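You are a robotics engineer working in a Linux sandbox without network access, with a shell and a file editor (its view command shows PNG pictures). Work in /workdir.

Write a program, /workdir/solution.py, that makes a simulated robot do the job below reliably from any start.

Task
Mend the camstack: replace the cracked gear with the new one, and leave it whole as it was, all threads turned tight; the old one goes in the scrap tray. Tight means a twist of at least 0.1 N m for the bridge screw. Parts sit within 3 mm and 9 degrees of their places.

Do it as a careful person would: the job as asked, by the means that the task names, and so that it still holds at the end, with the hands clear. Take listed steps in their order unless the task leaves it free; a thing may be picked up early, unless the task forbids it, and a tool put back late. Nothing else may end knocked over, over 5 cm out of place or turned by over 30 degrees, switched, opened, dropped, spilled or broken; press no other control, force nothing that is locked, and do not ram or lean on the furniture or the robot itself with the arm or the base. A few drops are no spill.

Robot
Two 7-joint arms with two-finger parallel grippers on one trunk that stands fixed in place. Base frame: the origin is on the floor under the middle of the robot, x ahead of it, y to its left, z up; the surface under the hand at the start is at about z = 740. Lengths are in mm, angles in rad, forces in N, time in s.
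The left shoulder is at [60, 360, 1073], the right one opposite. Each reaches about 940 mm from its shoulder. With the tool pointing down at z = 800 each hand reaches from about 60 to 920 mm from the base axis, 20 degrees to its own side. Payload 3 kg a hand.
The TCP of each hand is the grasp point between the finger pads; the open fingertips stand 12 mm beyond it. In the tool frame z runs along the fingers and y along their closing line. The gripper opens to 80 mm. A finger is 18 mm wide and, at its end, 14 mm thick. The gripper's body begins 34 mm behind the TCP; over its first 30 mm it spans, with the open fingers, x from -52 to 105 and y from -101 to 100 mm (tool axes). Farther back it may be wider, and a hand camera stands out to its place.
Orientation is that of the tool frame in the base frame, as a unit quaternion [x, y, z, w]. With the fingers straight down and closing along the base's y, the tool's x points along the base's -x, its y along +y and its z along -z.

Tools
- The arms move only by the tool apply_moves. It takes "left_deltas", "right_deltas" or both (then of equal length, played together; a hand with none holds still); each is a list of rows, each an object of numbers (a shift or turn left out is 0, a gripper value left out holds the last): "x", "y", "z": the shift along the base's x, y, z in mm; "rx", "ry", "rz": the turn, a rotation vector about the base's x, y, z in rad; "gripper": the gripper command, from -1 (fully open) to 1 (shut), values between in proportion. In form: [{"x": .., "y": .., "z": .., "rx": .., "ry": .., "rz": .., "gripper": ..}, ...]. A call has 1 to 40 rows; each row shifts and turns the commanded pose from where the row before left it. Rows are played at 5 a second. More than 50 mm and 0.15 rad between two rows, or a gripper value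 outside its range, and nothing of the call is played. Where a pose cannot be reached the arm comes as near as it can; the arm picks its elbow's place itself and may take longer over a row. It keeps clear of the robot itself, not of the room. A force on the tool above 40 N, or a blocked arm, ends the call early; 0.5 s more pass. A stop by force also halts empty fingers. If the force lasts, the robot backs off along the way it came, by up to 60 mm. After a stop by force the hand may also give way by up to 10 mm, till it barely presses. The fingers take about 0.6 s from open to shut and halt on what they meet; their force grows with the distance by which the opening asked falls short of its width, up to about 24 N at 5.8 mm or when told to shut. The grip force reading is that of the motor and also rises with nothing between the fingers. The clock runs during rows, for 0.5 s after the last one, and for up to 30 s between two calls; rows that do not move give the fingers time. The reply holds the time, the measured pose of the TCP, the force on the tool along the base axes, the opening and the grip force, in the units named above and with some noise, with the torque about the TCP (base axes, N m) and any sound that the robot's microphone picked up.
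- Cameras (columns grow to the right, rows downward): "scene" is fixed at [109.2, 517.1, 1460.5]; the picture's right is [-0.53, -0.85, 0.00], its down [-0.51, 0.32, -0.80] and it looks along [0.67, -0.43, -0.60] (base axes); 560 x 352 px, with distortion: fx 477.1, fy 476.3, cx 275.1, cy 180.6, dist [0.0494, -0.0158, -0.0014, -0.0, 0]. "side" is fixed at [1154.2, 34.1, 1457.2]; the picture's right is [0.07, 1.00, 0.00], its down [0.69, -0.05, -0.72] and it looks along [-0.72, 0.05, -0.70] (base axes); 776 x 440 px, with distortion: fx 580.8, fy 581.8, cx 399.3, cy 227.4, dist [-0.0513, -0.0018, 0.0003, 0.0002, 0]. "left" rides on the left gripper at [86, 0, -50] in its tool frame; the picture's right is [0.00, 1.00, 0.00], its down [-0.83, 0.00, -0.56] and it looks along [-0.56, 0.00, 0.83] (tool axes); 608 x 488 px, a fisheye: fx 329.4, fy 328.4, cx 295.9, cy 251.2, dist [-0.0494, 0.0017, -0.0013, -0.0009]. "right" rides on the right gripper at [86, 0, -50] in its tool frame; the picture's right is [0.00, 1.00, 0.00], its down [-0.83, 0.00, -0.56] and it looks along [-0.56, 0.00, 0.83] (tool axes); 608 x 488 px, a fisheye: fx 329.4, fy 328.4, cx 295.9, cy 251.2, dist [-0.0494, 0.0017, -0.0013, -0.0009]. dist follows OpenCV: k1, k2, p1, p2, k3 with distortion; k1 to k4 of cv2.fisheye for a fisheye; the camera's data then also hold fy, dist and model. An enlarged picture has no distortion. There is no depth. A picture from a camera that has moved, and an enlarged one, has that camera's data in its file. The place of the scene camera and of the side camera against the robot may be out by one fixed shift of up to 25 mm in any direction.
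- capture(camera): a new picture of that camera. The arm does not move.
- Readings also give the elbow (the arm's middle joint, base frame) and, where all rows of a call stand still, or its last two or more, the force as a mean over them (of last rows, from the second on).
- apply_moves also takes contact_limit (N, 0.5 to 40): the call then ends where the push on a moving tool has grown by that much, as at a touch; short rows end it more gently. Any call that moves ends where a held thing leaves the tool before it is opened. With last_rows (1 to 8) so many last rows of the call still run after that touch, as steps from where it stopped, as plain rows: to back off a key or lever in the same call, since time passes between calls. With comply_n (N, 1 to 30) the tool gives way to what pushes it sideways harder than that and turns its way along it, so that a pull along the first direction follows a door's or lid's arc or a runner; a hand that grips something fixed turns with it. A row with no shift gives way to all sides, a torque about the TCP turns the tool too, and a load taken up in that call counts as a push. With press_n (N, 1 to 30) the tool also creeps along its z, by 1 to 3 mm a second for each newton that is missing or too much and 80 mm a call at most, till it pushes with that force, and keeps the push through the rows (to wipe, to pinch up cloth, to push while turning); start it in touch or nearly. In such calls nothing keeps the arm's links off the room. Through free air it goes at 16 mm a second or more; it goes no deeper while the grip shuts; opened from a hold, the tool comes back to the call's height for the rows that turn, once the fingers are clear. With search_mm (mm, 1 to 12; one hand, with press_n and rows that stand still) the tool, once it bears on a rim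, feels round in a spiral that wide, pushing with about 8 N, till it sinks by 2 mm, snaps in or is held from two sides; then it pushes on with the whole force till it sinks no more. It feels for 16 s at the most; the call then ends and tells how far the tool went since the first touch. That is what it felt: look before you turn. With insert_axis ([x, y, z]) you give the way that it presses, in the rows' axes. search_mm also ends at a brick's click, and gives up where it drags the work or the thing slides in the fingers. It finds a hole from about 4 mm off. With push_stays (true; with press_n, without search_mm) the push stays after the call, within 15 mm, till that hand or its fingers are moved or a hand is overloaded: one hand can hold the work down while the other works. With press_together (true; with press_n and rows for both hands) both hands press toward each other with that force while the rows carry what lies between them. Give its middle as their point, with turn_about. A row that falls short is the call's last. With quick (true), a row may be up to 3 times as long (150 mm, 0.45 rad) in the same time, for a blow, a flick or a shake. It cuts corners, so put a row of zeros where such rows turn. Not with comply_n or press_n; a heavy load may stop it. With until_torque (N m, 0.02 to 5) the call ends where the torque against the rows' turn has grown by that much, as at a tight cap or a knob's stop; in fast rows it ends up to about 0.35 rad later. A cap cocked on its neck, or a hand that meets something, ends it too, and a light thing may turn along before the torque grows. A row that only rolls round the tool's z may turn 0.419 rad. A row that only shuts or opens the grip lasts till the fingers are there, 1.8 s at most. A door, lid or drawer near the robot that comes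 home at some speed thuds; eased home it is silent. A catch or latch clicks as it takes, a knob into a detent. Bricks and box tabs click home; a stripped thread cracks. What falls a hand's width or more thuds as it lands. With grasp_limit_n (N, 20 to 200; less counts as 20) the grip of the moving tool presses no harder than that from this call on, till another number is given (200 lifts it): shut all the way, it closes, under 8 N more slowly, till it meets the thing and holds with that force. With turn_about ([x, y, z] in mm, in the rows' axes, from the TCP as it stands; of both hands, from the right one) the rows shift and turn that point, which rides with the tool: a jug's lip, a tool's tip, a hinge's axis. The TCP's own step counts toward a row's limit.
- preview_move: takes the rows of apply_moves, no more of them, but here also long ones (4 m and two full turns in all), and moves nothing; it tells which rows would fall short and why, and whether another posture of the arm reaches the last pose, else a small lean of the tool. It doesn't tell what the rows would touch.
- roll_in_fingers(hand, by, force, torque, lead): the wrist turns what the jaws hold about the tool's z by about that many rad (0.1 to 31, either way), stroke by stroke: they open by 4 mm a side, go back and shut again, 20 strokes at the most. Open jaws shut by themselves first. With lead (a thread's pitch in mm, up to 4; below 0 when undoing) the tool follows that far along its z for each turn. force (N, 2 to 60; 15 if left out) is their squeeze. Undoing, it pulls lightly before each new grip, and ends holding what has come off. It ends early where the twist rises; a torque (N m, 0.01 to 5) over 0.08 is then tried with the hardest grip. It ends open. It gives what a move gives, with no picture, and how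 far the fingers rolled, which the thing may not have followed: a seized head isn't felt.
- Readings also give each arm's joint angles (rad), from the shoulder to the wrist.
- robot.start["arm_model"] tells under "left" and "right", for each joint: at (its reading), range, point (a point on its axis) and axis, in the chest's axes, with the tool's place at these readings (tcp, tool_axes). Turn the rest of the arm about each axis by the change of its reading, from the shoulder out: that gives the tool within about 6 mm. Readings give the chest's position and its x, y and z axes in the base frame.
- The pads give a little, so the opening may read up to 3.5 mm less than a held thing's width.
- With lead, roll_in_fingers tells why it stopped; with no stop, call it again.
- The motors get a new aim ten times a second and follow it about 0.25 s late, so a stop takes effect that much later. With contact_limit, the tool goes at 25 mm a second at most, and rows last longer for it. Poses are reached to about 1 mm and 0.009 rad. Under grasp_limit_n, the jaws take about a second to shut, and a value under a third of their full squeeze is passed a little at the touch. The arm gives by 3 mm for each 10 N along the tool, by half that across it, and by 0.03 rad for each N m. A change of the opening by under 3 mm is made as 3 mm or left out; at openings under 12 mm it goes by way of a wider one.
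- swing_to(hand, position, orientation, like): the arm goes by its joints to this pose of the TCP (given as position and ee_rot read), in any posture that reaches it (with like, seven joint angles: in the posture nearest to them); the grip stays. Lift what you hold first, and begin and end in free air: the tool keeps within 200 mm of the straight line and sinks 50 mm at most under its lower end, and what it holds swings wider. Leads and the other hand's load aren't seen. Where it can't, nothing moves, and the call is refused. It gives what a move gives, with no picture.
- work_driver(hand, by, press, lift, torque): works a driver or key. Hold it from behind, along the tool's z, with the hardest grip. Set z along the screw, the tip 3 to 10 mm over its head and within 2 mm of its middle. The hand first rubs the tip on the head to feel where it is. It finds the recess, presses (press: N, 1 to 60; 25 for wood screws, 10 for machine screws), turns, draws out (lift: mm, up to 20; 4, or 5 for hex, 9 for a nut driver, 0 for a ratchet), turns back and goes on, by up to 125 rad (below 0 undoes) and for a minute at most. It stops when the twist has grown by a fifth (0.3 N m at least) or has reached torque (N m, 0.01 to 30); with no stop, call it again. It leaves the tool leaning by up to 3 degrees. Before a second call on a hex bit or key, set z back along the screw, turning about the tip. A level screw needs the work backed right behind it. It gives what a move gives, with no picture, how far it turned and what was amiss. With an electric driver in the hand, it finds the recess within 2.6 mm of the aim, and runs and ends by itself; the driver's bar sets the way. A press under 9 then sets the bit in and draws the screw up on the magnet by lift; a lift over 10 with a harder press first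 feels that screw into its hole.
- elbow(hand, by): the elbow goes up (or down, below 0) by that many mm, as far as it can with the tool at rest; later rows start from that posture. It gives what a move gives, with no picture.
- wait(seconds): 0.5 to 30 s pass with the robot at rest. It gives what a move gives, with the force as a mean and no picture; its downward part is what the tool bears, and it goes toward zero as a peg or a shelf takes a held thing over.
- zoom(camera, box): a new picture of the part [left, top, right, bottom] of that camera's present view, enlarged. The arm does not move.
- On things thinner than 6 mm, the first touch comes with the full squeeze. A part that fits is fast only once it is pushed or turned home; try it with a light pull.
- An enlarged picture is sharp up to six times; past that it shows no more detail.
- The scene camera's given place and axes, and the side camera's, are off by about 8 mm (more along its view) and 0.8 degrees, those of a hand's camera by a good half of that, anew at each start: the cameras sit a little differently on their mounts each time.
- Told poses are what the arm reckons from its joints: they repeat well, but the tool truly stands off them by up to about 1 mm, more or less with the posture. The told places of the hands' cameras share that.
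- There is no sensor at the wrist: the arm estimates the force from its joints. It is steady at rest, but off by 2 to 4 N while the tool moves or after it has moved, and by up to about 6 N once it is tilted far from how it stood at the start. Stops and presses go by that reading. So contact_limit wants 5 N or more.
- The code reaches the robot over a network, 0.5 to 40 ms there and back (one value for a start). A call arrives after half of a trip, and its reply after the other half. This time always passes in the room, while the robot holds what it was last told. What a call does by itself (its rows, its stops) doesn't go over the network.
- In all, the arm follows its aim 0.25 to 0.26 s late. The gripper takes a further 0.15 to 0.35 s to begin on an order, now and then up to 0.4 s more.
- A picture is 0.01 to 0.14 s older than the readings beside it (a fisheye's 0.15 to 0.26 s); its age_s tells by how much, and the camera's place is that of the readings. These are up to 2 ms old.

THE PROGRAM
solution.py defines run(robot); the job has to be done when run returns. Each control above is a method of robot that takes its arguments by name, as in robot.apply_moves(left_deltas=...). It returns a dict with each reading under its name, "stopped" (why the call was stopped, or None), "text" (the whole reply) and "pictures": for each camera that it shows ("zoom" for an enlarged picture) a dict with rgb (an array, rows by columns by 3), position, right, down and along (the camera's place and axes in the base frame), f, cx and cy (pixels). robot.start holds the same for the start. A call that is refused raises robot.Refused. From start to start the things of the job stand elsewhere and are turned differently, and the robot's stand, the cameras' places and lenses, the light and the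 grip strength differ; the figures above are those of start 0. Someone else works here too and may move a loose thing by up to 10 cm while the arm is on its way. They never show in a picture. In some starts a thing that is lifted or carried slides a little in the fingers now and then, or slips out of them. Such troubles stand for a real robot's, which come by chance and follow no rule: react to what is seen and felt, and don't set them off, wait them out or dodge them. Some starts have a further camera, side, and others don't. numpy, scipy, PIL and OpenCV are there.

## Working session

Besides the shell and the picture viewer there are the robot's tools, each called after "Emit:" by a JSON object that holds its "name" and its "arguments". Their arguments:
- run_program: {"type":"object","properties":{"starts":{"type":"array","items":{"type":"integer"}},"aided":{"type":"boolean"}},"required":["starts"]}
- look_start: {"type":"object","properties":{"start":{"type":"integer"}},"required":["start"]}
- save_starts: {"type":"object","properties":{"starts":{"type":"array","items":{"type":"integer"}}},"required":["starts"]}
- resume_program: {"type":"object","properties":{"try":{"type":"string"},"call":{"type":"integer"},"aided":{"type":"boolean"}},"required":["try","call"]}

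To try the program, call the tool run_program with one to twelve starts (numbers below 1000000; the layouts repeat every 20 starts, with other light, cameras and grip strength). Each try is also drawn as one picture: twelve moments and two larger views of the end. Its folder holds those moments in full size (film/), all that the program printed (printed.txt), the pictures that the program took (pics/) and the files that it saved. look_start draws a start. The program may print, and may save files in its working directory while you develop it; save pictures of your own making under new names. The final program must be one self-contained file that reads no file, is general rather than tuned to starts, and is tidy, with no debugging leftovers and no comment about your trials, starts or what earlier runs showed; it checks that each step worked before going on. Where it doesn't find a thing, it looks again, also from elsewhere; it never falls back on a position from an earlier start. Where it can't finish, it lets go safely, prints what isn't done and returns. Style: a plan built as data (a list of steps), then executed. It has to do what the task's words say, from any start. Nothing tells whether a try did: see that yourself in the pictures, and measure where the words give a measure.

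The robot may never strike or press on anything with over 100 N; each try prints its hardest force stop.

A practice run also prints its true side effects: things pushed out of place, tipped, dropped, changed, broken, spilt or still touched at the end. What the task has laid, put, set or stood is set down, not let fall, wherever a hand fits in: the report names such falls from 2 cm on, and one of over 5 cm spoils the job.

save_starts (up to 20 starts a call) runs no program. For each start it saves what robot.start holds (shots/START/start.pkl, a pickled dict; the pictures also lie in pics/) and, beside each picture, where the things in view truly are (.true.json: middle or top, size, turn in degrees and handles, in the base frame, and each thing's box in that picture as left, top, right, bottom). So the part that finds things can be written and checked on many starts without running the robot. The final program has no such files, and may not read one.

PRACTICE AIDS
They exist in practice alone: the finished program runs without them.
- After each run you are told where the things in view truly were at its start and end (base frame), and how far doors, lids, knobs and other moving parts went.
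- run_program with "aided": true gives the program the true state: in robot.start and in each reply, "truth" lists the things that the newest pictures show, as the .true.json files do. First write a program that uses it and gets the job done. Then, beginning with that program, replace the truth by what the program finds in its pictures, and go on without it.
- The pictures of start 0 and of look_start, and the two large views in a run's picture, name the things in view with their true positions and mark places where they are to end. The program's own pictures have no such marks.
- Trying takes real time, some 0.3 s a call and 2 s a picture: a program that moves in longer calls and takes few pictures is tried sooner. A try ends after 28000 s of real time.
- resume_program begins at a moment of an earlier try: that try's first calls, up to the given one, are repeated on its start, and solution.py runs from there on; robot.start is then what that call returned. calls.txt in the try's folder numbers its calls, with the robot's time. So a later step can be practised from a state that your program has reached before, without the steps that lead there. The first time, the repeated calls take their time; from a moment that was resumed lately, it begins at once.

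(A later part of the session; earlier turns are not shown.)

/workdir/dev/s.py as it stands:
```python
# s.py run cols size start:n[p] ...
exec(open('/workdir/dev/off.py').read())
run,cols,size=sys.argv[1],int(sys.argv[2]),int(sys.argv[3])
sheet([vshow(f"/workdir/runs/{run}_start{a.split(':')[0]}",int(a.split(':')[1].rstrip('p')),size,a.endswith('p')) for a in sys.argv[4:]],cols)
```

Emit:
{"name": "run_program", "arguments": {"starts": [45,47,48,55,40,41,42,43,46,49,29,20], "aided": true}}

```text
start 45: the program ran to its end; ended at 1515 s after 558 calls; force stops 1, the hardest at 40 N; side effects: none; picture: runs/030_start45/film.png
truly, at the start (base frame, mm): new gear middle [584.0, -47.0, 747.0], turned 44.0 degrees; red zigzag cam middle [680.0, 100.0, 783.0], turned -90.0 degrees; yellow scallop cam middle [680.0, 100.0, 794.0], turned -90.0 degrees; green blind hem cam middle [680.0, 100.0, 805.0], turned -90.0 degrees; blue wave cam middle [680.0, 100.0, 816.0], turned -90.0 degrees; bearing bridge middle [680.0, 100.0, 827.0], turned -90.0 degrees; bridge screw middle [680.0, 152.0, 826.0], turned -90.0 degrees; bridge screw middle [680.0, 48.0, 826.0], turned -90.0 degrees; cracked gear middle [680.0, 100.0, 771.0], turned -90.0 degrees; scrap top [673.0, -171.0, 744.0], turned 31.0 degrees; scrap tray middle [673.0, -171.0, 754.0], turned 31.0 degrees; cross screwdriver middle [804.0, -147.0, 755.0], turned 87.0 degrees; screw block middle [670.0, 420.0, 745.0], turned 0.0 degrees
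truly, at the end (base frame, mm): new gear middle [680.0, 100.0, 771.0], turned 0.0 degrees; red zigzag cam middle [680.0, 100.0, 784.0], turned -90.0 degrees; yellow scallop cam middle [680.0, 100.0, 795.0], turned -90.0 degrees; green blind hem cam middle [680.0, 100.0, 806.0], turned -90.0 degrees; blue wave cam middle [680.0, 100.0, 817.0], turned -90.0 degrees; bearing bridge middle [680.0, 100.0, 827.0], turned -90.0 degrees; bridge screw middle [680.0, 152.0, 826.0], turned -112.0 degrees; bridge screw middle [680.0, 48.0, 826.0], turned 134.0 degrees; cracked gear middle [678.0, -168.0, 751.0], turned -62.0 degrees; scrap top [673.0, -171.0, 744.0], turned 31.0 degrees; screw block middle [671.0, 420.0, 745.0], turned 0.0 degrees; scrap tray middle [673.0, -171.0, 754.0], turned 31.0 degrees
loosen the right screw: the right screw was not loosened (the force on the tool passed its limit at 40 N (the readings are from after the stop); the commanded pose is now the measured one)
The camstack is mended.

start 47: the program ran to its end; ended at 1466 s after 554 calls; force stops 0; side effects: none; picture: runs/030_start47/film.png
truly, at the start (base frame, mm): new gear middle [731.0, -91.0, 747.0], turned -157.0 degrees; red zigzag cam middle [680.0, 50.0, 783.0], turned -90.0 degrees; yellow scallop cam middle [680.0, 50.0, 794.0], turned -90.0 degrees; green blind hem cam middle [680.0, 50.0, 805.0], turned -90.0 degrees; blue wave cam middle [680.0, 50.0, 816.0], turned -90.0 degrees; bearing bridge middle [680.0, 50.0, 827.0], turned -90.0 degrees; bridge screw middle [680.0, 102.0, 826.0], turned -90.0 degrees; bridge screw middle [680.0, -2.0, 826.0], turned -90.0 degrees; cracked gear middle [680.0, 50.0, 771.0], turned -90.0 degrees; scrap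 top [598.0, -211.0, 744.0], turned -81.0 degrees; scrap tray middle [598.0, -211.0, 754.0], turned -81.0 degrees; cross screwdriver middle [744.0, -241.0, 755.0], turned 57.0 degrees; screw block middle [670.0, 370.0, 745.0], turned 0.0 degrees
truly, at the end (base frame, mm): new gear middle [680.0, 50.0, 771.0], turned 179.0 degrees; red zigzag cam middle [680.0, 50.0, 784.0], turned -94.0 degrees; yellow scallop cam middle [680.0, 50.0, 795.0], turned -90.0 degrees; green blind hem cam middle [680.0, 50.0, 806.0], turned -89.0 degrees; blue wave cam middle [680.0, 50.0, 817.0], turned -89.0 degrees; bearing bridge middle [679.0, 51.0, 827.0], turned -90.0 degrees; bridge screw middle [680.0, 102.0, 826.0], turned -106.0 degrees; bridge screw middle [680.0, -2.0, 826.0], turned -94.0 degrees; cracked gear middle [598.0, -209.0, 751.0], turned -111.0 degrees; scrap top [598.0, -211.0, 744.0], turned -81.0 degrees; screw block middle [670.0, 370.0, 745.0], turned 0.0 degrees; scrap tray middle [598.0, -211.0, 754.0], turned -81.0 degrees; cross screwdriver middle [742.0, -239.0, 755.0], turned 55.0 degrees
put on the red cam: the fingers did not get hold of the red cam
put on the red cam: the red cam is not where it was
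The camstack is mended.

start 48: the program ran to its end; ended at 1544 s after 604 calls; force stops 1, the hardest at 40 N; side effects: none; picture: runs/030_start48/film.png
truly, at the start (base frame, mm): new gear middle [614.0, 110.0, 747.0], turned -73.0 degrees; red zigzag cam middle [780.0, 100.0, 783.0], turned -90.0 degrees; yellow scallop cam middle [780.0, 100.0, 794.0], turned -90.0 degrees; green blind hem cam middle [780.0, 100.0, 805.0], turned -90.0 degrees; blue wave cam middle [780.0, 100.0, 816.0], turned -90.0 degrees; bearing bridge middle [780.0, 100.0, 827.0], turned -90.0 degrees; bridge screw middle [780.0, 152.0, 826.0], turned -90.0 degrees; bridge screw middle [780.0, 48.0, 826.0], turned -90.0 degrees; cracked gear middle [780.0, 100.0, 771.0], turned -90.0 degrees; scrap top [794.0, -102.0, 744.0], turned -111.0 degrees; scrap tray middle [794.0, -102.0, 754.0], turned -111.0 degrees; screw block middle [770.0, 420.0, 745.0], turned 0.0 degrees; cross screwdriver middle [902.0, -135.0, 755.0], turned 95.0 degrees
truly, at the end (base frame, mm): new gear middle [780.0, 100.0, 771.0], turned -90.0 degrees; red zigzag cam middle [780.0, 100.0, 784.0], turned -90.0 degrees; yellow scallop cam middle [780.0, 100.0, 795.0], turned -90.0 degrees; green blind hem cam middle [780.0, 100.0, 806.0], turned -89.0 degrees; blue wave cam middle [780.0, 100.0, 817.0], turned -90.0 degrees; bearing bridge middle [780.0, 100.0, 827.0], turned -89.0 degrees; bridge screw middle [780.0, 152.0, 826.0], turned -117.0 degrees; bridge screw middle [780.0, 48.0, 826.0], turned -112.0 degrees; cracked gear middle [795.0, -99.0, 751.0], turned -66.0 degrees; scrap top [794.0, -102.0, 744.0], turned -111.0 degrees; screw block middle [772.0, 420.0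, 745.0], turned 0.0 degrees
put on the bridge: the bridge has left the fingers
put the cracked gear in the scrap tray: the cracked gear has left the fingers
The camstack is mended.

start 55: the program ran to its end; ended at 1026 s after 380 calls; force stops 0; side effects: none; picture: runs/030_start55/film.png
truly, at the start (base frame, mm): new gear middle [843.0, 66.0, 747.0], turned -180.0 degrees; red zigzag cam middle [730.0, 100.0, 783.0], turned -90.0 degrees; yellow scallop cam middle [730.0, 100.0, 794.0], turned -90.0 degrees; green blind hem cam middle [730.0, 100.0, 805.0], turned -90.0 degrees; blue wave cam middle [730.0, 100.0, 816.0], turned -90.0 degrees; bearing bridge middle [730.0, 100.0, 827.0], turned -90.0 degrees; bridge screw middle [730.0, 152.0, 826.0], turned -90.0 degrees; bridge screw middle [730.0, 48.0, 826.0], turned -90.0 degrees; cracked gear middle [730.0, 100.0, 771.0], turned -90.0 degrees; scrap top [598.0, 2.0, 744.0], turned 130.0 degrees; scrap tray middle [598.0, 2.0, 754.0], turned 130.0 degrees; screw block middle [720.0, 420.0, 745.0], turned 0.0 degrees; cross screwdriver middle [760.0, -105.0, 755.0], turned 90.0 degrees
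truly, at the end (base frame, mm): new gear middle [575.0, 82.0, 761.0], turned -71.0 degrees; red zigzag cam middle [481.0, 200.0, 746.0], turned -67.0 degrees; yellow scallop cam middle [714.0, 276.0, 746.0], turned 114.0 degrees; green blind hem cam middle [561.0, 360.0, 746.0], turned -90.0 degrees; blue wave cam middle [641.0, 260.0, 746.0], turned -90.0 degrees; bearing bridge middle [561.0, 220.0, 744.0], turned -90.0 degrees; bridge screw middle [742.0, 420.0, 751.0], turned 90.0 degrees; bridge screw middle [702.0, 420.0, 751.0], turned 90.0 degrees; cracked gear middle [480.0, -40.0, 747.0], turned -44.0 degrees; scrap top [598.0, 2.0, 744.0], turned 130.0 degrees; cross screwdriver middle [637.0, -298.0, 755.0], turned 89.0 degrees; screw block middle [722.0, 420.0, 745.0], turned 0.0 degrees
take off the yellow cam: the yellow cam has left the fingers
put on the new gear: the left hand did not get to its aim (stopped in row 7 (left hand): the held thing left the tool; the commanded pose is now the measured one)
put on the new gear: the new gear has left the fingers
put on the new gear: the new gear is nowhere to be seen
put on the new gear: the new gear is nowhere to be seen
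put on the new gear: the new gear is nowhere to be seen
put on the new gear: the new gear is nowhere to be seen
Not done: put on the new gear; put on the red cam; put on the yellow cam; put on the green cam; put on the blue cam; put on the bridge; put in the left screw; put in the right screw; run in the left screw; run in the right screw; tighten the left screw; tighten the right screw; put the screwdriver back; put the cracked gear in the scrap tray; check that the screws are down

start 40: the program ran to its end; ended at 1431 s after 542 calls; force stops 0; side effects: none; picture: runs/030_start40/film.png
truly, at the start (base frame, mm): new gear middle [717.0, -88.0, 747.0], turned 34.0 degrees; red zigzag cam middle [680.0, 100.0, 783.0], turned -90.0 degrees; yellow scallop cam middle [680.0, 100.0, 794.0], turned -90.0 degrees; green blind hem cam middle [680.0, 100.0, 805.0], turned -90.0 degrees; blue wave cam middle [680.0, 100.0, 816.0], turned -90.0 degrees; bearing bridge middle [680.0, 100.0, 827.0], turned -90.0 degrees; bridge screw middle [680.0, 152.0, 826.0], turned -90.0 degrees; bridge screw middle [680.0, 48.0, 826.0], turned -90.0 degrees; cracked gear middle [680.0, 100.0, 771.0], turned -90.0 degrees; scrap top [545.0, -176.0, 744.0], turned -53.0 degrees; scrap tray middle [545.0, -176.0, 754.0], turned -53.0 degrees; leaflet middle [847.0, 221.0, 873.0], turned -84.0 degrees; screw block middle [670.0, 420.0, 745.0], turned 0.0 degrees
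truly, at the end (base frame, mm): new gear middle [680.0, 100.0, 771.0], turned 0.0 degrees; red zigzag cam middle [680.0, 100.0, 784.0], turned -90.0 degrees; yellow scallop cam middle [680.0, 100.0, 795.0], turned -90.0 degrees; green blind hem cam middle [680.0, 100.0, 806.0], turned -90.0 degrees; blue wave cam middle [680.0, 100.0, 817.0], turned -90.0 degrees; bearing bridge middle [679.0, 101.0, 827.0], turned -89.0 degrees; bridge screw middle [680.0, 152.0, 826.0], turned -136.0 degrees; bridge screw middle [680.0, 48.0, 826.0], turned -107.0 degrees; cracked gear middle [547.0, -170.0, 751.0], turned -67.0 degrees; scrap top [545.0, -176.0, 744.0], turned -53.0 degrees; screw block middle [671.0, 420.0, 745.0], turned 0.0 degrees; scrap tray middle [545.0, -176.0, 754.0], turned -53.0 degrees
The camstack is mended.

start 41: the program ran to its end; ended at 869 s after 399 calls; force stops 0; side effects: none; picture: runs/030_start41/film.png
truly, at the start (base frame, mm): new gear middle [620.0, -98.0, 747.0], turned -171.0 degrees; red zigzag cam middle [730.0, 0.0, 783.0], turned -90.0 degrees; yellow scallop cam middle [730.0, 0.0, 794.0], turned -90.0 degrees; green blind hem cam middle [730.0, 0.0, 805.0], turned -90.0 degrees; blue wave cam middle [730.0, 0.0, 816.0], turned -90.0 degrees; bearing bridge middle [730.0, 0.0, 827.0], turned -90.0 degrees; bridge screw middle [730.0, 52.0, 826.0], turned -90.0 degrees; bridge screw middle [730.0, -52.0, 826.0], turned -90.0 degrees; cracked gear middle [730.0, 0.0, 771.0], turned -90.0 degrees; scrap top [681.0, -322.0, 744.0], turned -163.0 degrees; scrap tray middle [681.0, -322.0, 754.0], turned -163.0 degrees; screw block middle [720.0, 320.0, 745.0], turned 0.0 degrees
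truly, at the end (base frame, mm): new gear middle [730.0, 0.0, 771.0], turned -180.0 degrees; red zigzag cam middle [730.0, 0.0, 783.0], turned -90.0 degrees; yellow scallop cam middle [730.0, 0.0, 794.0], turned -90.0 degrees; green blind hem cam middle [730.0, 0.0, 805.0], turned -90.0 degrees; blue wave cam middle [730.0, 1.0, 816.0], turned -89.0 degrees; bearing bridge middle [730.0, 1.0, 826.0], turned -52.0 degrees; bridge screw middle [561.0, 121.0, 748.0], turned 58.0 degrees; bridge screw middle [702.0, 321.0, 751.0], turned 68.0 degrees; cracked gear middle [540.0, -20.0, 747.0], turned -90.0 degrees; scrap top [681.0, -322.0, 744.0], turned -163.0 degrees; cross screwdriver middle [561.0, -298.0, 755.0], turned 67.0 degrees; scrap tray middle [681.0, -322.0, 754.0], turned -163.0 degrees; screw block middle [722.0, 320.0, 745.0], turned 0.0 degrees
put in the left screw: nothing was felt where the work should be
put in the left screw: nothing was felt where the work should be
put in the left screw: nothing was felt where the work should be
put in the left screw: nothing was felt where the work should be
put in the left screw: nothing was felt where the work should be
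put in the left screw: nothing was felt where the work should be
Not done: put in the left screw; put in the right screw; run in the left screw; run in the right screw; tighten the left screw; tighten the right screw; put the screwdriver back; put the cracked gear in the scrap tray; check that the screws are down

start 42: the program ran to its end; ended at 1423 s after 541 calls; force stops 1, the hardest at 40 N; side effects: none; picture: runs/030_start42/film.png
truly, at the start (base frame, mm): new gear middle [631.0, -13.0, 747.0], turned 80.0 degrees; red zigzag cam middle [730.0, 50.0, 783.0], turned -90.0 degrees; yellow scallop cam middle [730.0, 50.0, 794.0], turned -90.0 degrees; green blind hem cam middle [730.0, 50.0, 805.0], turned -90.0 degrees; blue wave cam middle [730.0, 50.0, 816.0], turned -90.0 degrees; bearing bridge middle [730.0, 50.0, 827.0], turned -90.0 degrees; bridge screw middle [730.0, 102.0, 826.0], turned -90.0 degrees; bridge screw middle [730.0, -2.0, 826.0], turned -90.0 degrees; cracked gear middle [730.0, 50.0, 771.0], turned -90.0 degrees; scrap top [627.0, -205.0, 744.0], turned 0.0 degrees; scrap tray middle [627.0, -205.0, 754.0], turned 0.0 degrees; screw block middle [720.0, 370.0, 745.0], turned 0.0 degrees; cross screwdriver middle [794.0, -227.0, 755.0], turned 120.0 degrees
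truly, at the end (base frame, mm): new gear middle [730.0, 50.0, 771.0], turned -1.0 degrees; red zigzag cam middle [730.0, 50.0, 784.0], turned -90.0 degrees; yellow scallop cam middle [730.0, 50.0, 795.0], turned -90.0 degrees; green blind hem cam middle [730.0, 50.0, 806.0], turned -90.0 degrees; blue wave cam middle [730.0, 51.0, 817.0], turned -90.0 degrees; bearing bridge middle [730.0, 50.0, 827.0], turned -89.0 degrees; bridge screw middle [730.0, 102.0, 826.0], turned -153.0 degrees; bridge screw middle [730.0, -2.0, 826.0], turned 179.0 degrees; cracked gear middle [628.0, -202.0, 751.0], turned -119.0 degrees; scrap top [627.0, -205.0, 744.0], turned 0.0 degrees; scrap tray middle [627.0, -205.0, 754.0], turned 0.0 degrees; screw block middle [721.0, 370.0, 745.0], turned 0.0 degrees
loosen the left screw: the screwdriver has left the fingers
The camstack is mended.

start 43: the program ran to its end; ended at 1493 s after 559 calls; force stops 1, the hardest at 40 N; side effects: none; picture: runs/030_start43/film.png
truly, at the start (base frame, mm): new gear middle [747.0, -124.0, 747.0], turned 112.0 degrees; red zigzag cam middle [680.0, 50.0, 783.0], turned -90.0 degrees; yellow scallop cam middle [680.0, 50.0, 794.0], turned -90.0 degrees; green blind hem cam middle [680.0, 50.0, 805.0], turned -90.0 degrees; blue wave cam middle [680.0, 50.0, 816.0], turned -90.0 degrees; bearing bridge middle [680.0, 50.0, 827.0], turned -90.0 degrees; bridge screw middle [680.0, 102.0, 826.0], turned -90.0 degrees; bridge screw middle [680.0, -2.0, 826.0], turned -90.0 degrees; cracked gear middle [680.0, 50.0, 771.0], turned -90.0 degrees; scrap top [554.0, -123.0, 744.0], turned 49.0 degrees; scrap tray middle [554.0, -123.0, 754.0], turned 49.0 degrees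; cross screwdriver middle [718.0, -297.0, 755.0], turned 65.0 degrees; screw block middle [670.0, 370.0, 745.0], turned 0.0 degrees; leaflet middle [908.0, 162.0, 873.0], turned -86.0 degrees
truly, at the end (base frame, mm): new gear middle [680.0, 50.0, 771.0], turned 90.0 degrees; red zigzag cam middle [680.0, 50.0, 784.0], turned -90.0 degrees; yellow scallop cam middle [680.0, 50.0, 795.0], turned -90.0 degrees; green blind hem cam middle [680.0, 50.0, 806.0], turned -90.0 degrees; blue wave cam middle [680.0, 51.0, 817.0], turned -90.0 degrees; bearing bridge middle [680.0, 50.0, 827.0], turned -89.0 degrees; bridge screw middle [680.0, 102.0, 826.0], turned -153.0 degrees; bridge screw middle [680.0, -2.0, 826.0], turned -115.0 degrees; cracked gear middle [555.0, -118.0, 751.0], turned -86.0 degrees; scrap top [554.0, -123.0, 744.0], turned 49.0 degrees; screw block middle [671.0, 370.0, 745.0], turned 0.0 degrees; cross screwdriver middle [718.0, -296.0, 755.0], turned 64.0 degrees; scrap tray middle [554.0, -123.0, 754.0], turned 49.0 degrees
run in the left screw: the left hand did not get to its aim (stopped in row 2 (right hand): the held thing left the tool; the commanded pose is now the measured one)
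tighten the left screw: the screwdriver has left the fingers
The camstack is mended.

start 46: the program ran to its end; ended at 1525 s after 564 calls; force stops 0; side effects: none; picture: runs/030_start46/film.png
truly, at the start (base frame, mm): new gear middle [758.0, -129.0, 747.0], turned -17.0 degrees; red zigzag cam middle [680.0, 0.0, 783.0], turned -90.0 degrees; yellow scallop cam middle [680.0, 0.0, 794.0], turned -90.0 degrees; green blind hem cam middle [680.0, 0.0, 805.0], turned -90.0 degrees; blue wave cam middle [680.0, 0.0, 816.0], turned -90.0 degrees; bearing bridge middle [680.0, 0.0, 827.0], turned -90.0 degrees; bridge screw middle [680.0, 52.0, 826.0], turned -90.0 degrees; bridge screw middle [680.0, -52.0, 826.0], turned -90.0 degrees; cracked gear middle [680.0, 0.0, 771.0], turned -90.0 degrees; scrap top [616.0, -214.0, 744.0], turned 103.0 degrees; scrap tray middle [616.0, -214.0, 754.0], turned 103.0 degrees; screw block middle [670.0, 320.0, 745.0], turned 0.0 degrees; cross screwdriver middle [774.0, -298.0, 755.0], turned 90.0 degrees
truly, at the end (base frame, mm): new gear middle [680.0, 0.0, 771.0], turned 0.0 degrees; red zigzag cam middle [680.0, 0.0, 784.0], turned -90.0 degrees; yellow scallop cam middle [680.0, 0.0, 795.0], turned -90.0 degrees; green blind hem cam middle [680.0, 0.0, 806.0], turned -90.0 degrees; blue wave cam middle [679.0, 0.0, 817.0], turned -90.0 degrees; bearing bridge middle [680.0, 0.0, 827.0], turned -90.0 degrees; bridge screw middle [680.0, 52.0, 826.0], turned -126.0 degrees; bridge screw middle [680.0, -52.0, 826.0], turned -120.0 degrees; cracked gear middle [617.0, -210.0, 751.0], turned -106.0 degrees; scrap top [616.0, -214.0, 744.0], turned 103.0 degrees; screw block middle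 [671.0, 320.0, 745.0], turned 0.0 degrees; scrap tray middle [616.0, -214.0, 754.0], turned 103.0 degrees; cross screwdriver middle [771.0, -297.0, 755.0], turned 89.0 degrees
The camstack is mended.

start 49: the program ran to its end; ended at 1474 s after 547 calls; force stops 0; side effects: none; picture: runs/030_start49/film.png
truly, at the start (base frame, mm): new gear middle [604.0, -88.0, 747.0], turned -32.0 degrees; red zigzag cam middle [730.0, 50.0, 783.0], turned -90.0 degrees; yellow scallop cam middle [730.0, 50.0, 794.0], turned -90.0 degrees; green blind hem cam middle [730.0, 50.0, 805.0], turned -90.0 degrees; blue wave cam middle [730.0, 50.0, 816.0], turned -90.0 degrees; bearing bridge middle [730.0, 50.0, 827.0], turned -90.0 degrees; bridge screw middle [730.0, 102.0, 826.0], turned -90.0 degrees; bridge screw middle [730.0, -2.0, 826.0], turned -90.0 degrees; cracked gear middle [730.0, 50.0, 771.0], turned -90.0 degrees; scrap top [611.0, -230.0, 744.0], turned -58.0 degrees; scrap tray middle [611.0, -230.0, 754.0], turned -58.0 degrees; screw block middle [720.0, 370.0, 745.0], turned 0.0 degrees; cross screwdriver middle [832.0, -245.0, 755.0], turned 79.0 degrees
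truly, at the end (base frame, mm): new gear middle [730.0, 50.0, 771.0], turned -90.0 degrees; red zigzag cam middle [730.0, 50.0, 784.0], turned -90.0 degrees; yellow scallop cam middle [730.0, 50.0, 795.0], turned -90.0 degrees; green blind hem cam middle [730.0, 51.0, 806.0], turned -90.0 degrees; blue wave cam middle [730.0, 51.0, 817.0], turned -90.0 degrees; bearing bridge middle [730.0, 51.0, 827.0], turned -89.0 degrees; bridge screw middle [730.0, 102.0, 826.0], turned 142.0 degrees; bridge screw middle [730.0, -2.0, 826.0], turned -115.0 degrees; cracked gear middle [612.0, -221.0, 751.0], turned -118.0 degrees; scrap top [611.0, -230.0, 744.0], turned -58.0 degrees; scrap tray middle [611.0, -230.0, 754.0], turned -58.0 degrees; screw block middle [721.0, 371.0, 745.0], turned -1.0 degrees
put on the blue cam: the fingers did not get hold of the blue cam
put on the blue cam: the blue cam is not where it was
The camstack is mended.

start 29: the program ran to its end; ended at 819 s after 350 calls; force stops 0; side effects: none; picture: runs/030_start29/film.png
truly, at the start (base frame, mm): new gear middle [604.0, -88.0, 747.0], turned -32.0 degrees; red zigzag cam middle [730.0, 50.0, 783.0], turned -90.0 degrees; yellow scallop cam middle [730.0, 50.0, 794.0], turned -90.0 degrees; green blind hem cam middle [730.0, 50.0, 805.0], turned -90.0 degrees; blue wave cam middle [730.0, 50.0, 816.0], turned -90.0 degrees; bearing bridge middle [730.0, 50.0, 827.0], turned -90.0 degrees; bridge screw middle [730.0, 102.0, 826.0], turned -90.0 degrees; bridge screw middle [730.0, -2.0, 826.0], turned -90.0 degrees; cracked gear middle [730.0, 50.0, 771.0], turned -90.0 degrees; scrap top [611.0, -230.0, 744.0], turned -58.0 degrees; scrap tray middle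 [611.0, -230.0, 754.0], turned -58.0 degrees; screw block middle [720.0, 370.0, 745.0], turned 0.0 degrees; leaflet middle [970.0, 145.0, 873.0], turned -97.0 degrees; cross screwdriver middle [832.0, -245.0, 755.0], turned 79.0 degrees
truly, at the end (base frame, mm): new gear middle [730.0, 50.0, 771.0], turned 1.0 degrees; red zigzag cam middle [601.0, 60.0, 746.0], turned -67.0 degrees; yellow scallop cam middle [620.0, 300.0, 746.0], turned -90.0 degrees; green blind hem cam middle [481.0, 160.0, 746.0], turned -90.0 degrees; blue wave cam middle [639.0, 200.0, 746.0], turned -90.0 degrees; bearing bridge middle [560.0, 180.0, 744.0], turned -89.0 degrees; bridge screw middle [741.0, 371.0, 751.0], turned 86.0 degrees; bridge screw middle [702.0, 370.0, 751.0], turned 72.0 degrees; cracked gear middle [522.0, 20.0, 747.0], turned -67.0 degrees; scrap top [611.0, -230.0, 744.0], turned -58.0 degrees; cross screwdriver middle [661.0, -336.0, 755.0], turned 44.0 degrees; scrap tray middle [611.0, -230.0, 754.0], turned -58.0 degrees; screw block middle [722.0, 371.0, 745.0], turned 0.0 degrees
put on the red cam: the red cam cannot be taken as it has to be
put on the red cam: the red cam cannot be taken as it has to be
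put on the red cam: the red cam cannot be taken as it has to be
put on the red cam: the red cam cannot be taken as it has to be
put on the red cam: the red cam cannot be taken as it has to be
put on the red cam: the red cam cannot be taken as it has to be
Not done: put on the red cam; put on the yellow cam; put on the green cam; put on the blue cam; put on the bridge; put in the left screw; put in the right screw; run in the left screw; run in the right screw; tighten the left screw; tighten the right screw; put the screwdriver back; put the cracked gear in the scrap tray; check that the screws are down

start 20: the program ran to its end; ended at 1529 s after 571 calls; force stops 0; side effects: none; picture: runs/030_start20/film.png
truly, at the start (base frame, mm): new gear middle [717.0, -88.0, 747.0], turned 34.0 degrees; red zigzag cam middle [680.0, 100.0, 783.0], turned -90.0 degrees; yellow scallop cam middle [680.0, 100.0, 794.0], turned -90.0 degrees; green blind hem cam middle [680.0, 100.0, 805.0], turned -90.0 degrees; blue wave cam middle [680.0, 100.0, 816.0], turned -90.0 degrees; bearing bridge middle [680.0, 100.0, 827.0], turned -90.0 degrees; bridge screw middle [680.0, 152.0, 826.0], turned -90.0 degrees; bridge screw middle [680.0, 48.0, 826.0], turned -90.0 degrees; cracked gear middle [680.0, 100.0, 771.0], turned -90.0 degrees; scrap top [545.0, -176.0, 744.0], turned -53.0 degrees; scrap tray middle [545.0, -176.0, 754.0], turned -53.0 degrees; cross screwdriver middle [827.0, -139.0, 755.0], turned 104.0 degrees; screw block middle [670.0, 420.0, 745.0], turned 0.0 degrees; leaflet middle [847.0, 221.0, 873.0], turned -84.0 degrees
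truly, at the end (base frame, mm): new gear middle [680.0, 100.0, 771.0], turned 0.0 degrees; red zigzag cam middle [680.0, 100.0, 784.0], turned -89.0 degrees; yellow scallop cam middle [680.0, 100.0, 795.0], turned -90.0 degrees; green blind hem cam middle [680.0, 100.0, 806.0], turned -90.0 degrees; blue wave cam middle [680.0, 100.0, 817.0], turned -90.0 degrees; bearing bridge middle [680.0, 101.0, 827.0], turned -90.0 degrees; bridge screw middle [680.0, 152.0, 826.0], turned -176.0 degrees; bridge screw middle [680.0, 48.0, 826.0], turned -111.0 degrees; cracked gear middle [547.0, -174.0, 751.0], turned -97.0 degrees; scrap top [545.0, -176.0, 744.0], turned -53.0 degrees; screw block middle [672.0, 420.0, 745.0], turned 0.0 degrees; scrap tray middle [545.0, -176.0, 754.0], turned -53.0 degrees
put the screwdriver back: the screwdriver has left the fingers
put the screwdriver back: the screwdriver has left the fingers
The camstack is mended.
```

```bash
cd /workdir; for s in 55 41 29; do echo "=== $s"; grep -n '!! FAILED' runs/030_start$s/log.txt | head -8; done; grep -v ' mv ' runs/030_start41/log.txt | sed -n '/put on the blue cam/,$p' | cut -c1-260 | head -60
```

```text
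=== 55
228:!! FAILED take off the yellow cam : the yellow cam has left the fingers t 626.1
277:!! FAILED put on the new gear : the left hand did not get to its aim (stopped in row 7 (left hand): the held thing left the tool; the commanded pose is now the measured one) t 702.2
279:!! FAILED put on the new gear : the new gear has left the fingers t 703.1
303:!! FAILED put on the new gear : the new gear is nowhere to be seen t 768.8
324:!! FAILED put on the new gear : the new gear is nowhere to be seen t 846.5
345:!! FAILED put on the new gear : the new gear is nowhere to be seen t 919.0
368:!! FAILED put on the new gear : the new gear is nowhere to be seen t 991.1
=== 41
369:!! FAILED put in the left screw : nothing was felt where the work should be t 808.5
375:!! FAILED put in the left screw : nothing was felt where the work should be t 815.1
381:!! FAILED put in the left screw : nothing was felt where the work should be t 821.8
387:!! FAILED put in the left screw : nothing was felt where the work should be t 828.2
393:!! FAILED put in the left screw : nothing was felt where the work should be t 834.8
399:!! FAILED put in the left screw : nothing was felt where the work should be t 841.3
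=== 29
289:!! FAILED put on the red cam : the red cam cannot be taken as it has to be t 714.4
302:!! FAILED put on the red cam : the red cam cannot be taken as it has to be t 731.6
315:!! FAILED put on the red cam : the red cam cannot be taken as it has to be t 749.1
328:!! FAILED put on the red cam : the red cam cannot be taken as it has to be t 766.1
341:!! FAILED put on the red cam : the red cam cannot be taken as it has to be t 783.1
354:!! FAILED put on the red cam : the red cam cannot be taken as it has to be t 800.2
== step 20 put on the blue cam t 750.9 call 309
   pick left blue cam (640.6 139.5 754.4 y-67.6 l0.0)
    v070 l inspect blue cam 0.94 OK (640.9 140.1 740.2 y22.5) moved [0.4 0.6 0. ] [0.  0.  0.1] T[640.0, 140.0, 746.0] y-68 t0
   picked w 48.2
    v071 l inspect blue cam 0.86 OK (729.9 -0.0 841.2 y-0.0) moved [ 0.4 -0.4  0.6] [-0.1 -0.2  0.3] T[730.0, 0.0, 846.0] y-90 t0 in tool [-0.5  0.2 13.5]
    v072 l inspect blue cam 0.95 OK (730.3 0.0 811.2 y0.1) moved [0.5 0.1 0. ] [0.  0.  0.1] T[730.0, 1.0, 817.0] y-90 t0
== step 21 put on the bridge t 770.1 call 324
   pick left bridge (558.9 119.8 754.4 y-89.7 l0.0)
    v073 l inspect bridge 0.83 OK (559.0 120.6 740.2 y0.4) moved [0.1 0.8 0. ] [0.  0.  0.1] T[559.0, 121.0, 744.0] y-90 t0
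   picked w 21.6
    v075 l inspect bridge 0.82 OK (729.6 -0.6 840.5 y-0.1) moved [-0.1 -0.3  0. ] [-0.   0.3 -0.1] T[730.0, 0.0, 844.0] y-90 t0 in tool [-0.5 -0.2 14.5]
    v076 l inspect bridge 0.86 OK (730.7 -0.9 823.2 y0.1) moved [ 0.9 -0.8  0. ] [0.  0.  0.1] T[730.0, 0.0, 827.0] y-90 t0
== step 22 put in the left screw t 788.2 call 339
   pick left left screw (742.2 319.3 766.2 y-55.7 l0.0)
    v077 l inspect left screw 0.76 OK (742.8 319.6 742.7 y-50.8) moved [0.6 0.2 0. ] [0.  0.  4.9] T[742.0, 320.0, 751.0] y86 t0 T[702.0, 321.0, 751.0] y68 t0
   picked w 9.7
    v078 l inspect held screw 0.82 OK (731.3 24.8 851.0 y108.1) moved [ 0.2 -0.2  0. ] [0.5 1.  0. ] T[731.0, 26.0, 860.0] y65 t1 T[702.0, 321.0, 751.0] y68 t0 in tool [-0.7 -0.2 23.7]
!! FAILED put in the left screw : nothing was felt where the work should be t 808.5
    v079 l inspect held screw 0.75 OK (729.6 25.8 851.1 y108.5) moved [-0.5  0.5  0. ] [ 1.8  2.6 -0. ] T[730.0, 27.0, 860.0] y66 t3 T[702.0, 321.0, 751.0] y68 t0 in tool [-0.1 -0.5 23.7]
!! FAILED put in the left screw : nothing was felt where the work should be t 815.1
    v080 l inspect held screw 0.80 OK (730.3 24.6 851.1 y108.1) moved [-0.  0.  0.] [ 1.9  2.5 -0. ] T[730.0, 26.0, 860.0] y65 t3 T[702.0, 321.0, 751.0] y68 t0 in tool [-0.  -0.4 23.7]
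!! FAILED put in the left screw : nothing was felt where the work should be t 821.8
    v081 l inspect held screw 0.80 OK (730.9 24.6 851.3 y108.5) moved [0. 0. 0.] [1.9 2.5 0. ] T[731.0, 26.0, 860.0] y66 t3 T[702.0, 321.0, 751.0] y68 t0 in tool [-0.  -0.4 23.7]
!! FAILED put in the left screw : nothing was felt where the work should be t 828.2
    v082 l inspect held screw 0.79 OK (730.4 25.3 852.0 y108.5) moved [0. 0. 0.] [ 1.9  2.4 -0. ] T[731.0, 26.0, 861.0] y66 t3 T[702.0, 321.0, 751.0] y68 t0 in tool [-0.  -0.4 23.7]
!! FAILED put in the left screw : nothing was felt where the work should be t 834.8
    v083 l inspect held screw 0.79 OK (730.8 24.3 851.6 y108.5) moved [0. 0. 0.] [ 1.9  2.3 -0. ] T[731.0, 25.0, 861.0] y66 t3 T[702.0, 321.0, 751.0] y68 t0 in tool [-0.  -0.4 23.7]
!! FAILED put in the left screw : nothing was felt where the work should be t 841.3
== step -1 pass the screwdriver back t 841.3 call 378
== step -1 lay down what the hands hold t 841.3 call 378
    v084 l inspect left screw 0.82 OK (559.1 120.0 780.4 y-63.8) moved [-0.1  0.3  0.2] [0.5 1.7 8.1] T[559.0, 121.0, 789.0] y65 t2 T[702.0, 321.0, 751.0] y68 t0 in tool [ 0.3 -0.4 23.5]
    v085 l inspect left screw 0.74 OK (560.5 120.1 740.2 y-94.2) moved [0.5 0.1 0. ] [  0.    0.  -22.6] T[561.0, 121.0, 748.0] y58 t0 T[702.0, 321.0, 751.0] y68 t0
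    v087 r inspect screwdriver 0.75 OK (559.1 -302.7 793.4 y67.5) moved [-0.8 -2.9 -0.4] [ 0.9 -0.4  0.3] T[559.0, -300.0, 796.0] y68 t5 in tool [23.  -0.2  9.2]
    v089 r inspect screwdriver 0.81 OK (560.2 -300.6 753.7 y66.8) moved [ 0.2 -0.6  0. ] [-0.  -0.  -0.3] T[561.0, -298.0, 755.0] y67 t0
== step 31 move the hands clear t 866.1 call 397
```

```bash
cd /workdir && sed -n '/put on the bridge/,/FAILED/p' runs/030_start41/log.txt | cut -c1-230; python3 dev/s.py 030 3 520 41:76 41:78 41:79
```

```text
== step 21 put on the bridge t 770.1 call 324
   pick left bridge (558.9 119.8 754.4 y-89.7 l0.0)
      #325 l mv (558.9 119.8 868.1 y-89.7 l0.0) err [-0.3 -0.1 -0.9] 0.4 w 45.4 F [0.2, 1.8, -0.6] q [ 0.   0.4  0.4  2.2 -0.2  0.6 -0.9] 
      #326 l mv (558.9 119.8 844.4 y-89.7 l0.0) err [-0.3  0.1  0.1] 0.3 w 45.4 F [1.4, 0.2, -0.2] q [ 0.1  0.4  0.4  2.2 -0.3  0.6 -0.9] 
    v073 l inspect bridge 0.83 OK (559.0 120.6 740.2 y0.4) moved [0.1 0.8 0. ] [0.  0.  0.1] T[559.0, 121.0, 744.0] y-90 t0
      #328 l mv (559.0 120.6 799.4 y-89.6 l0.0) err [ 0.8 -0.7  0.1] 0.1 w 38.3 F [0.4, 0.8, -0.5] q [ 0.1  0.5  0.3  2.2 -0.3  0.5 -0.9] 
      #329 l mv (559.0 120.6 754.4 y-89.6 l0.0) err [0.1 0.  0.3] 0.6 w 38.3 F [1.3, -0.8, -1.9] q [ 0.1  0.6  0.3  2.1 -0.4  0.4 -0.8] 
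   picked w 21.6
      #331 l mv (559.1 120.7 869.7 y-89.2 l0.5) err [-0.6 -0.2 -0.6] 0.1 w 21.6 F [0.2, -0.1, -1.0] q [ 0.   0.4  0.4  2.2 -0.2  0.6 -0.9] 
      #332 l mv (729.9 0.1 869.7 y-89.6 l0.5) err [ 0.7  0.7 -0.2] 0.2 w 21.6 F [-0.8, 0.7, -0.7] q [ 0.3  0.9  0.3  1.2 -0.3  1.1 -0.9] 
      #333 l mv (729.9 0.1 854.7 y-89.6 l0.5) err [-0.1 -0.3  0.3] 0.1 w 21.6 F [0.7, 2.6, -2.4] q [ 0.3  1.   0.3  1.2 -0.3  1.  -0.9] 
    v075 l inspect bridge 0.82 OK (729.6 -0.6 840.5 y-0.1) moved [-0.1 -0.3  0. ] [-0.   0.3 -0.1] T[730.0, 0.0, 844.0] y-90 t0 in tool [-0.5 -0.2 14.5]
      #335 l mv (729.8 0.3 854.7 y-89.6 l0.6) err [-0.  -0.4  0.3] 0.3 w 21.6 F [0.6, 2.6, -2.4] q [ 0.3  1.   0.3  1.2 -0.3  1.  -0.9] 
      #336 l mv (729.8 -0.1 836.7 y-89.7 l0.3) err [ 0.  -0.2  1. ] 0.0 w 21.6 F [-0.5, 1.4, 0.6] q [ 0.3  1.   0.3  1.2 -0.3  1.  -0.9] 
      #338 l mv (730.0 -1.3 926.6 y-89.7 l0.7) err [0.2 0.2 0.5] 0.0 w 28.6 F [1.9, 0.8, -0.4] q [ 0.3  0.9  0.3  1.2 -0.3  1.2 -0.9] 
    v076 l inspect bridge 0.86 OK (730.7 -0.9 823.2 y0.1) moved [ 0.9 -0.8  0. ] [0.  0.  0.1] T[730.0, 0.0, 827.0] y-90 t0
== step 22 put in the left screw t 788.2 call 339
   pick left left screw (742.2 319.3 766.2 y-55.7 l0.0)
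      #340 l mv (742.2 319.3 867.7 y-55.7 l0.0) err [-0.8  0.2 -0.5] 0.4 w 28.6 F [0.0, 1.4, 0.2] q [-0.1  0.7  0.2  1.7 -0.2  0.8 -0.8] 
      #341 l mv (742.2 319.3 856.2 y-55.7 l0.0) err [ 0.3  0.7 -0.1] 0.3 w 28.6 F [0.5, 0.8, 0.6] q [-0.1  0.7  0.2  1.7 -0.2  0.8 -0.8] 
    v077 l inspect left screw 0.76 OK (742.8 319.6 742.7 y-50.8) moved [0.6 0.2 0. ] [0.  0.  4.9] T[742.0, 320.0, 751.0] y86 t0 T[702.0, 321.0, 751.0] y68 t0
      #343 l mv (742.8 319.6 811.2 y-50.8 l0.0) err [ 0.3 -0.4 -0. ] 0.5 w 19.6 F [-0.3, 1.5, -0.5] q [-0.1  0.8  0.2  1.6 -0.2  0.8 -0.7] 
      #344 l mv (742.8 319.6 766.2 y-50.8 l0.0) err [-0.   0.3  0.3] 0.2 w 19.6 F [1.1, 1.3, 0.2] q [-0.1  0.9  0.1  1.6 -0.2  0.7 -0.7] 
   picked w 9.7
      #346 l mv (742.8 320.2 791.4 y-50.7 l0.2) err [ 0.  -0.9  0.2] 0.0 w 9.7 F [-0.4, -0.2, -2.0] q [-0.1  0.8  0.2  1.6 -0.2  0.7 -0.7] 
      #347 l mv (742.8 319.3 878.9 y-50.7 l0.2) err [-0.3  0.3  0.2] 0.0 w 9.7 F [0.2, 2.7, 0.5] q [-0.1  0.6  0.2  1.7 -0.1  0.8 -0.7] 
      #348 l mv (730.8 25.6 878.9 y-71.5 l0.0) err [-0.7 -0.3  0.1] 0.1 w 9.7 F [0.2, 0.6, -2.4] q [ 0.3  0.9  0.3  1.3 -0.2  1.  -0.7] 
      #349 l mv (730.8 25.6 874.9 y-71.5 l0.0) err [ 0.4 -0.1 -0.2] 0.4 w 9.7 F [0.2, 1.0, -1.4] q [ 0.3  0.9  0.3  1.3 -0.3  1.  -0.7] 
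    v078 l inspect held screw 0.82 OK (731.3 24.8 851.0 y108.1) moved [ 0.2 -0.2  0. ] [0.5 1.  0. ] T[731.0, 26.0, 860.0] y65 t1 T[702.0, 321.0, 751.0] y68 t0 in tool [-0.7 -0.2 23.7]
      #351 l mv (730.6 25.8 868.9 y-71.5 l0.0) err [-0.5  0.2  0.4] 0.1 w 9.7 F [0.8, 1.2, -0.9] q [ 0.3  0.9  0.3  1.3 -0.3  1.  -0.7] 
      #352 l mv (730.1 26.0 847.3 y-71.4 l0.1) err [ 0.9  0.1 -0.7] 0.0 w 9.7 F [-0.3, 1.4, -3.0] q [ 0.3  0.9  0.3  1.3 -0.3  1.  -0.7] 
      #353 l mv (731.0 26.1 854.6 y-71.4 l0.1) err [0.1 0.1 0.2] 0.0 w 9.7 F [-0.5, 1.1, -1.4] q [ 0.3  0.9  0.3  1.3 -0.3  1.  -0.7] 
!! FAILED put in the left screw : nothing was felt where the work should be t 808.5
```

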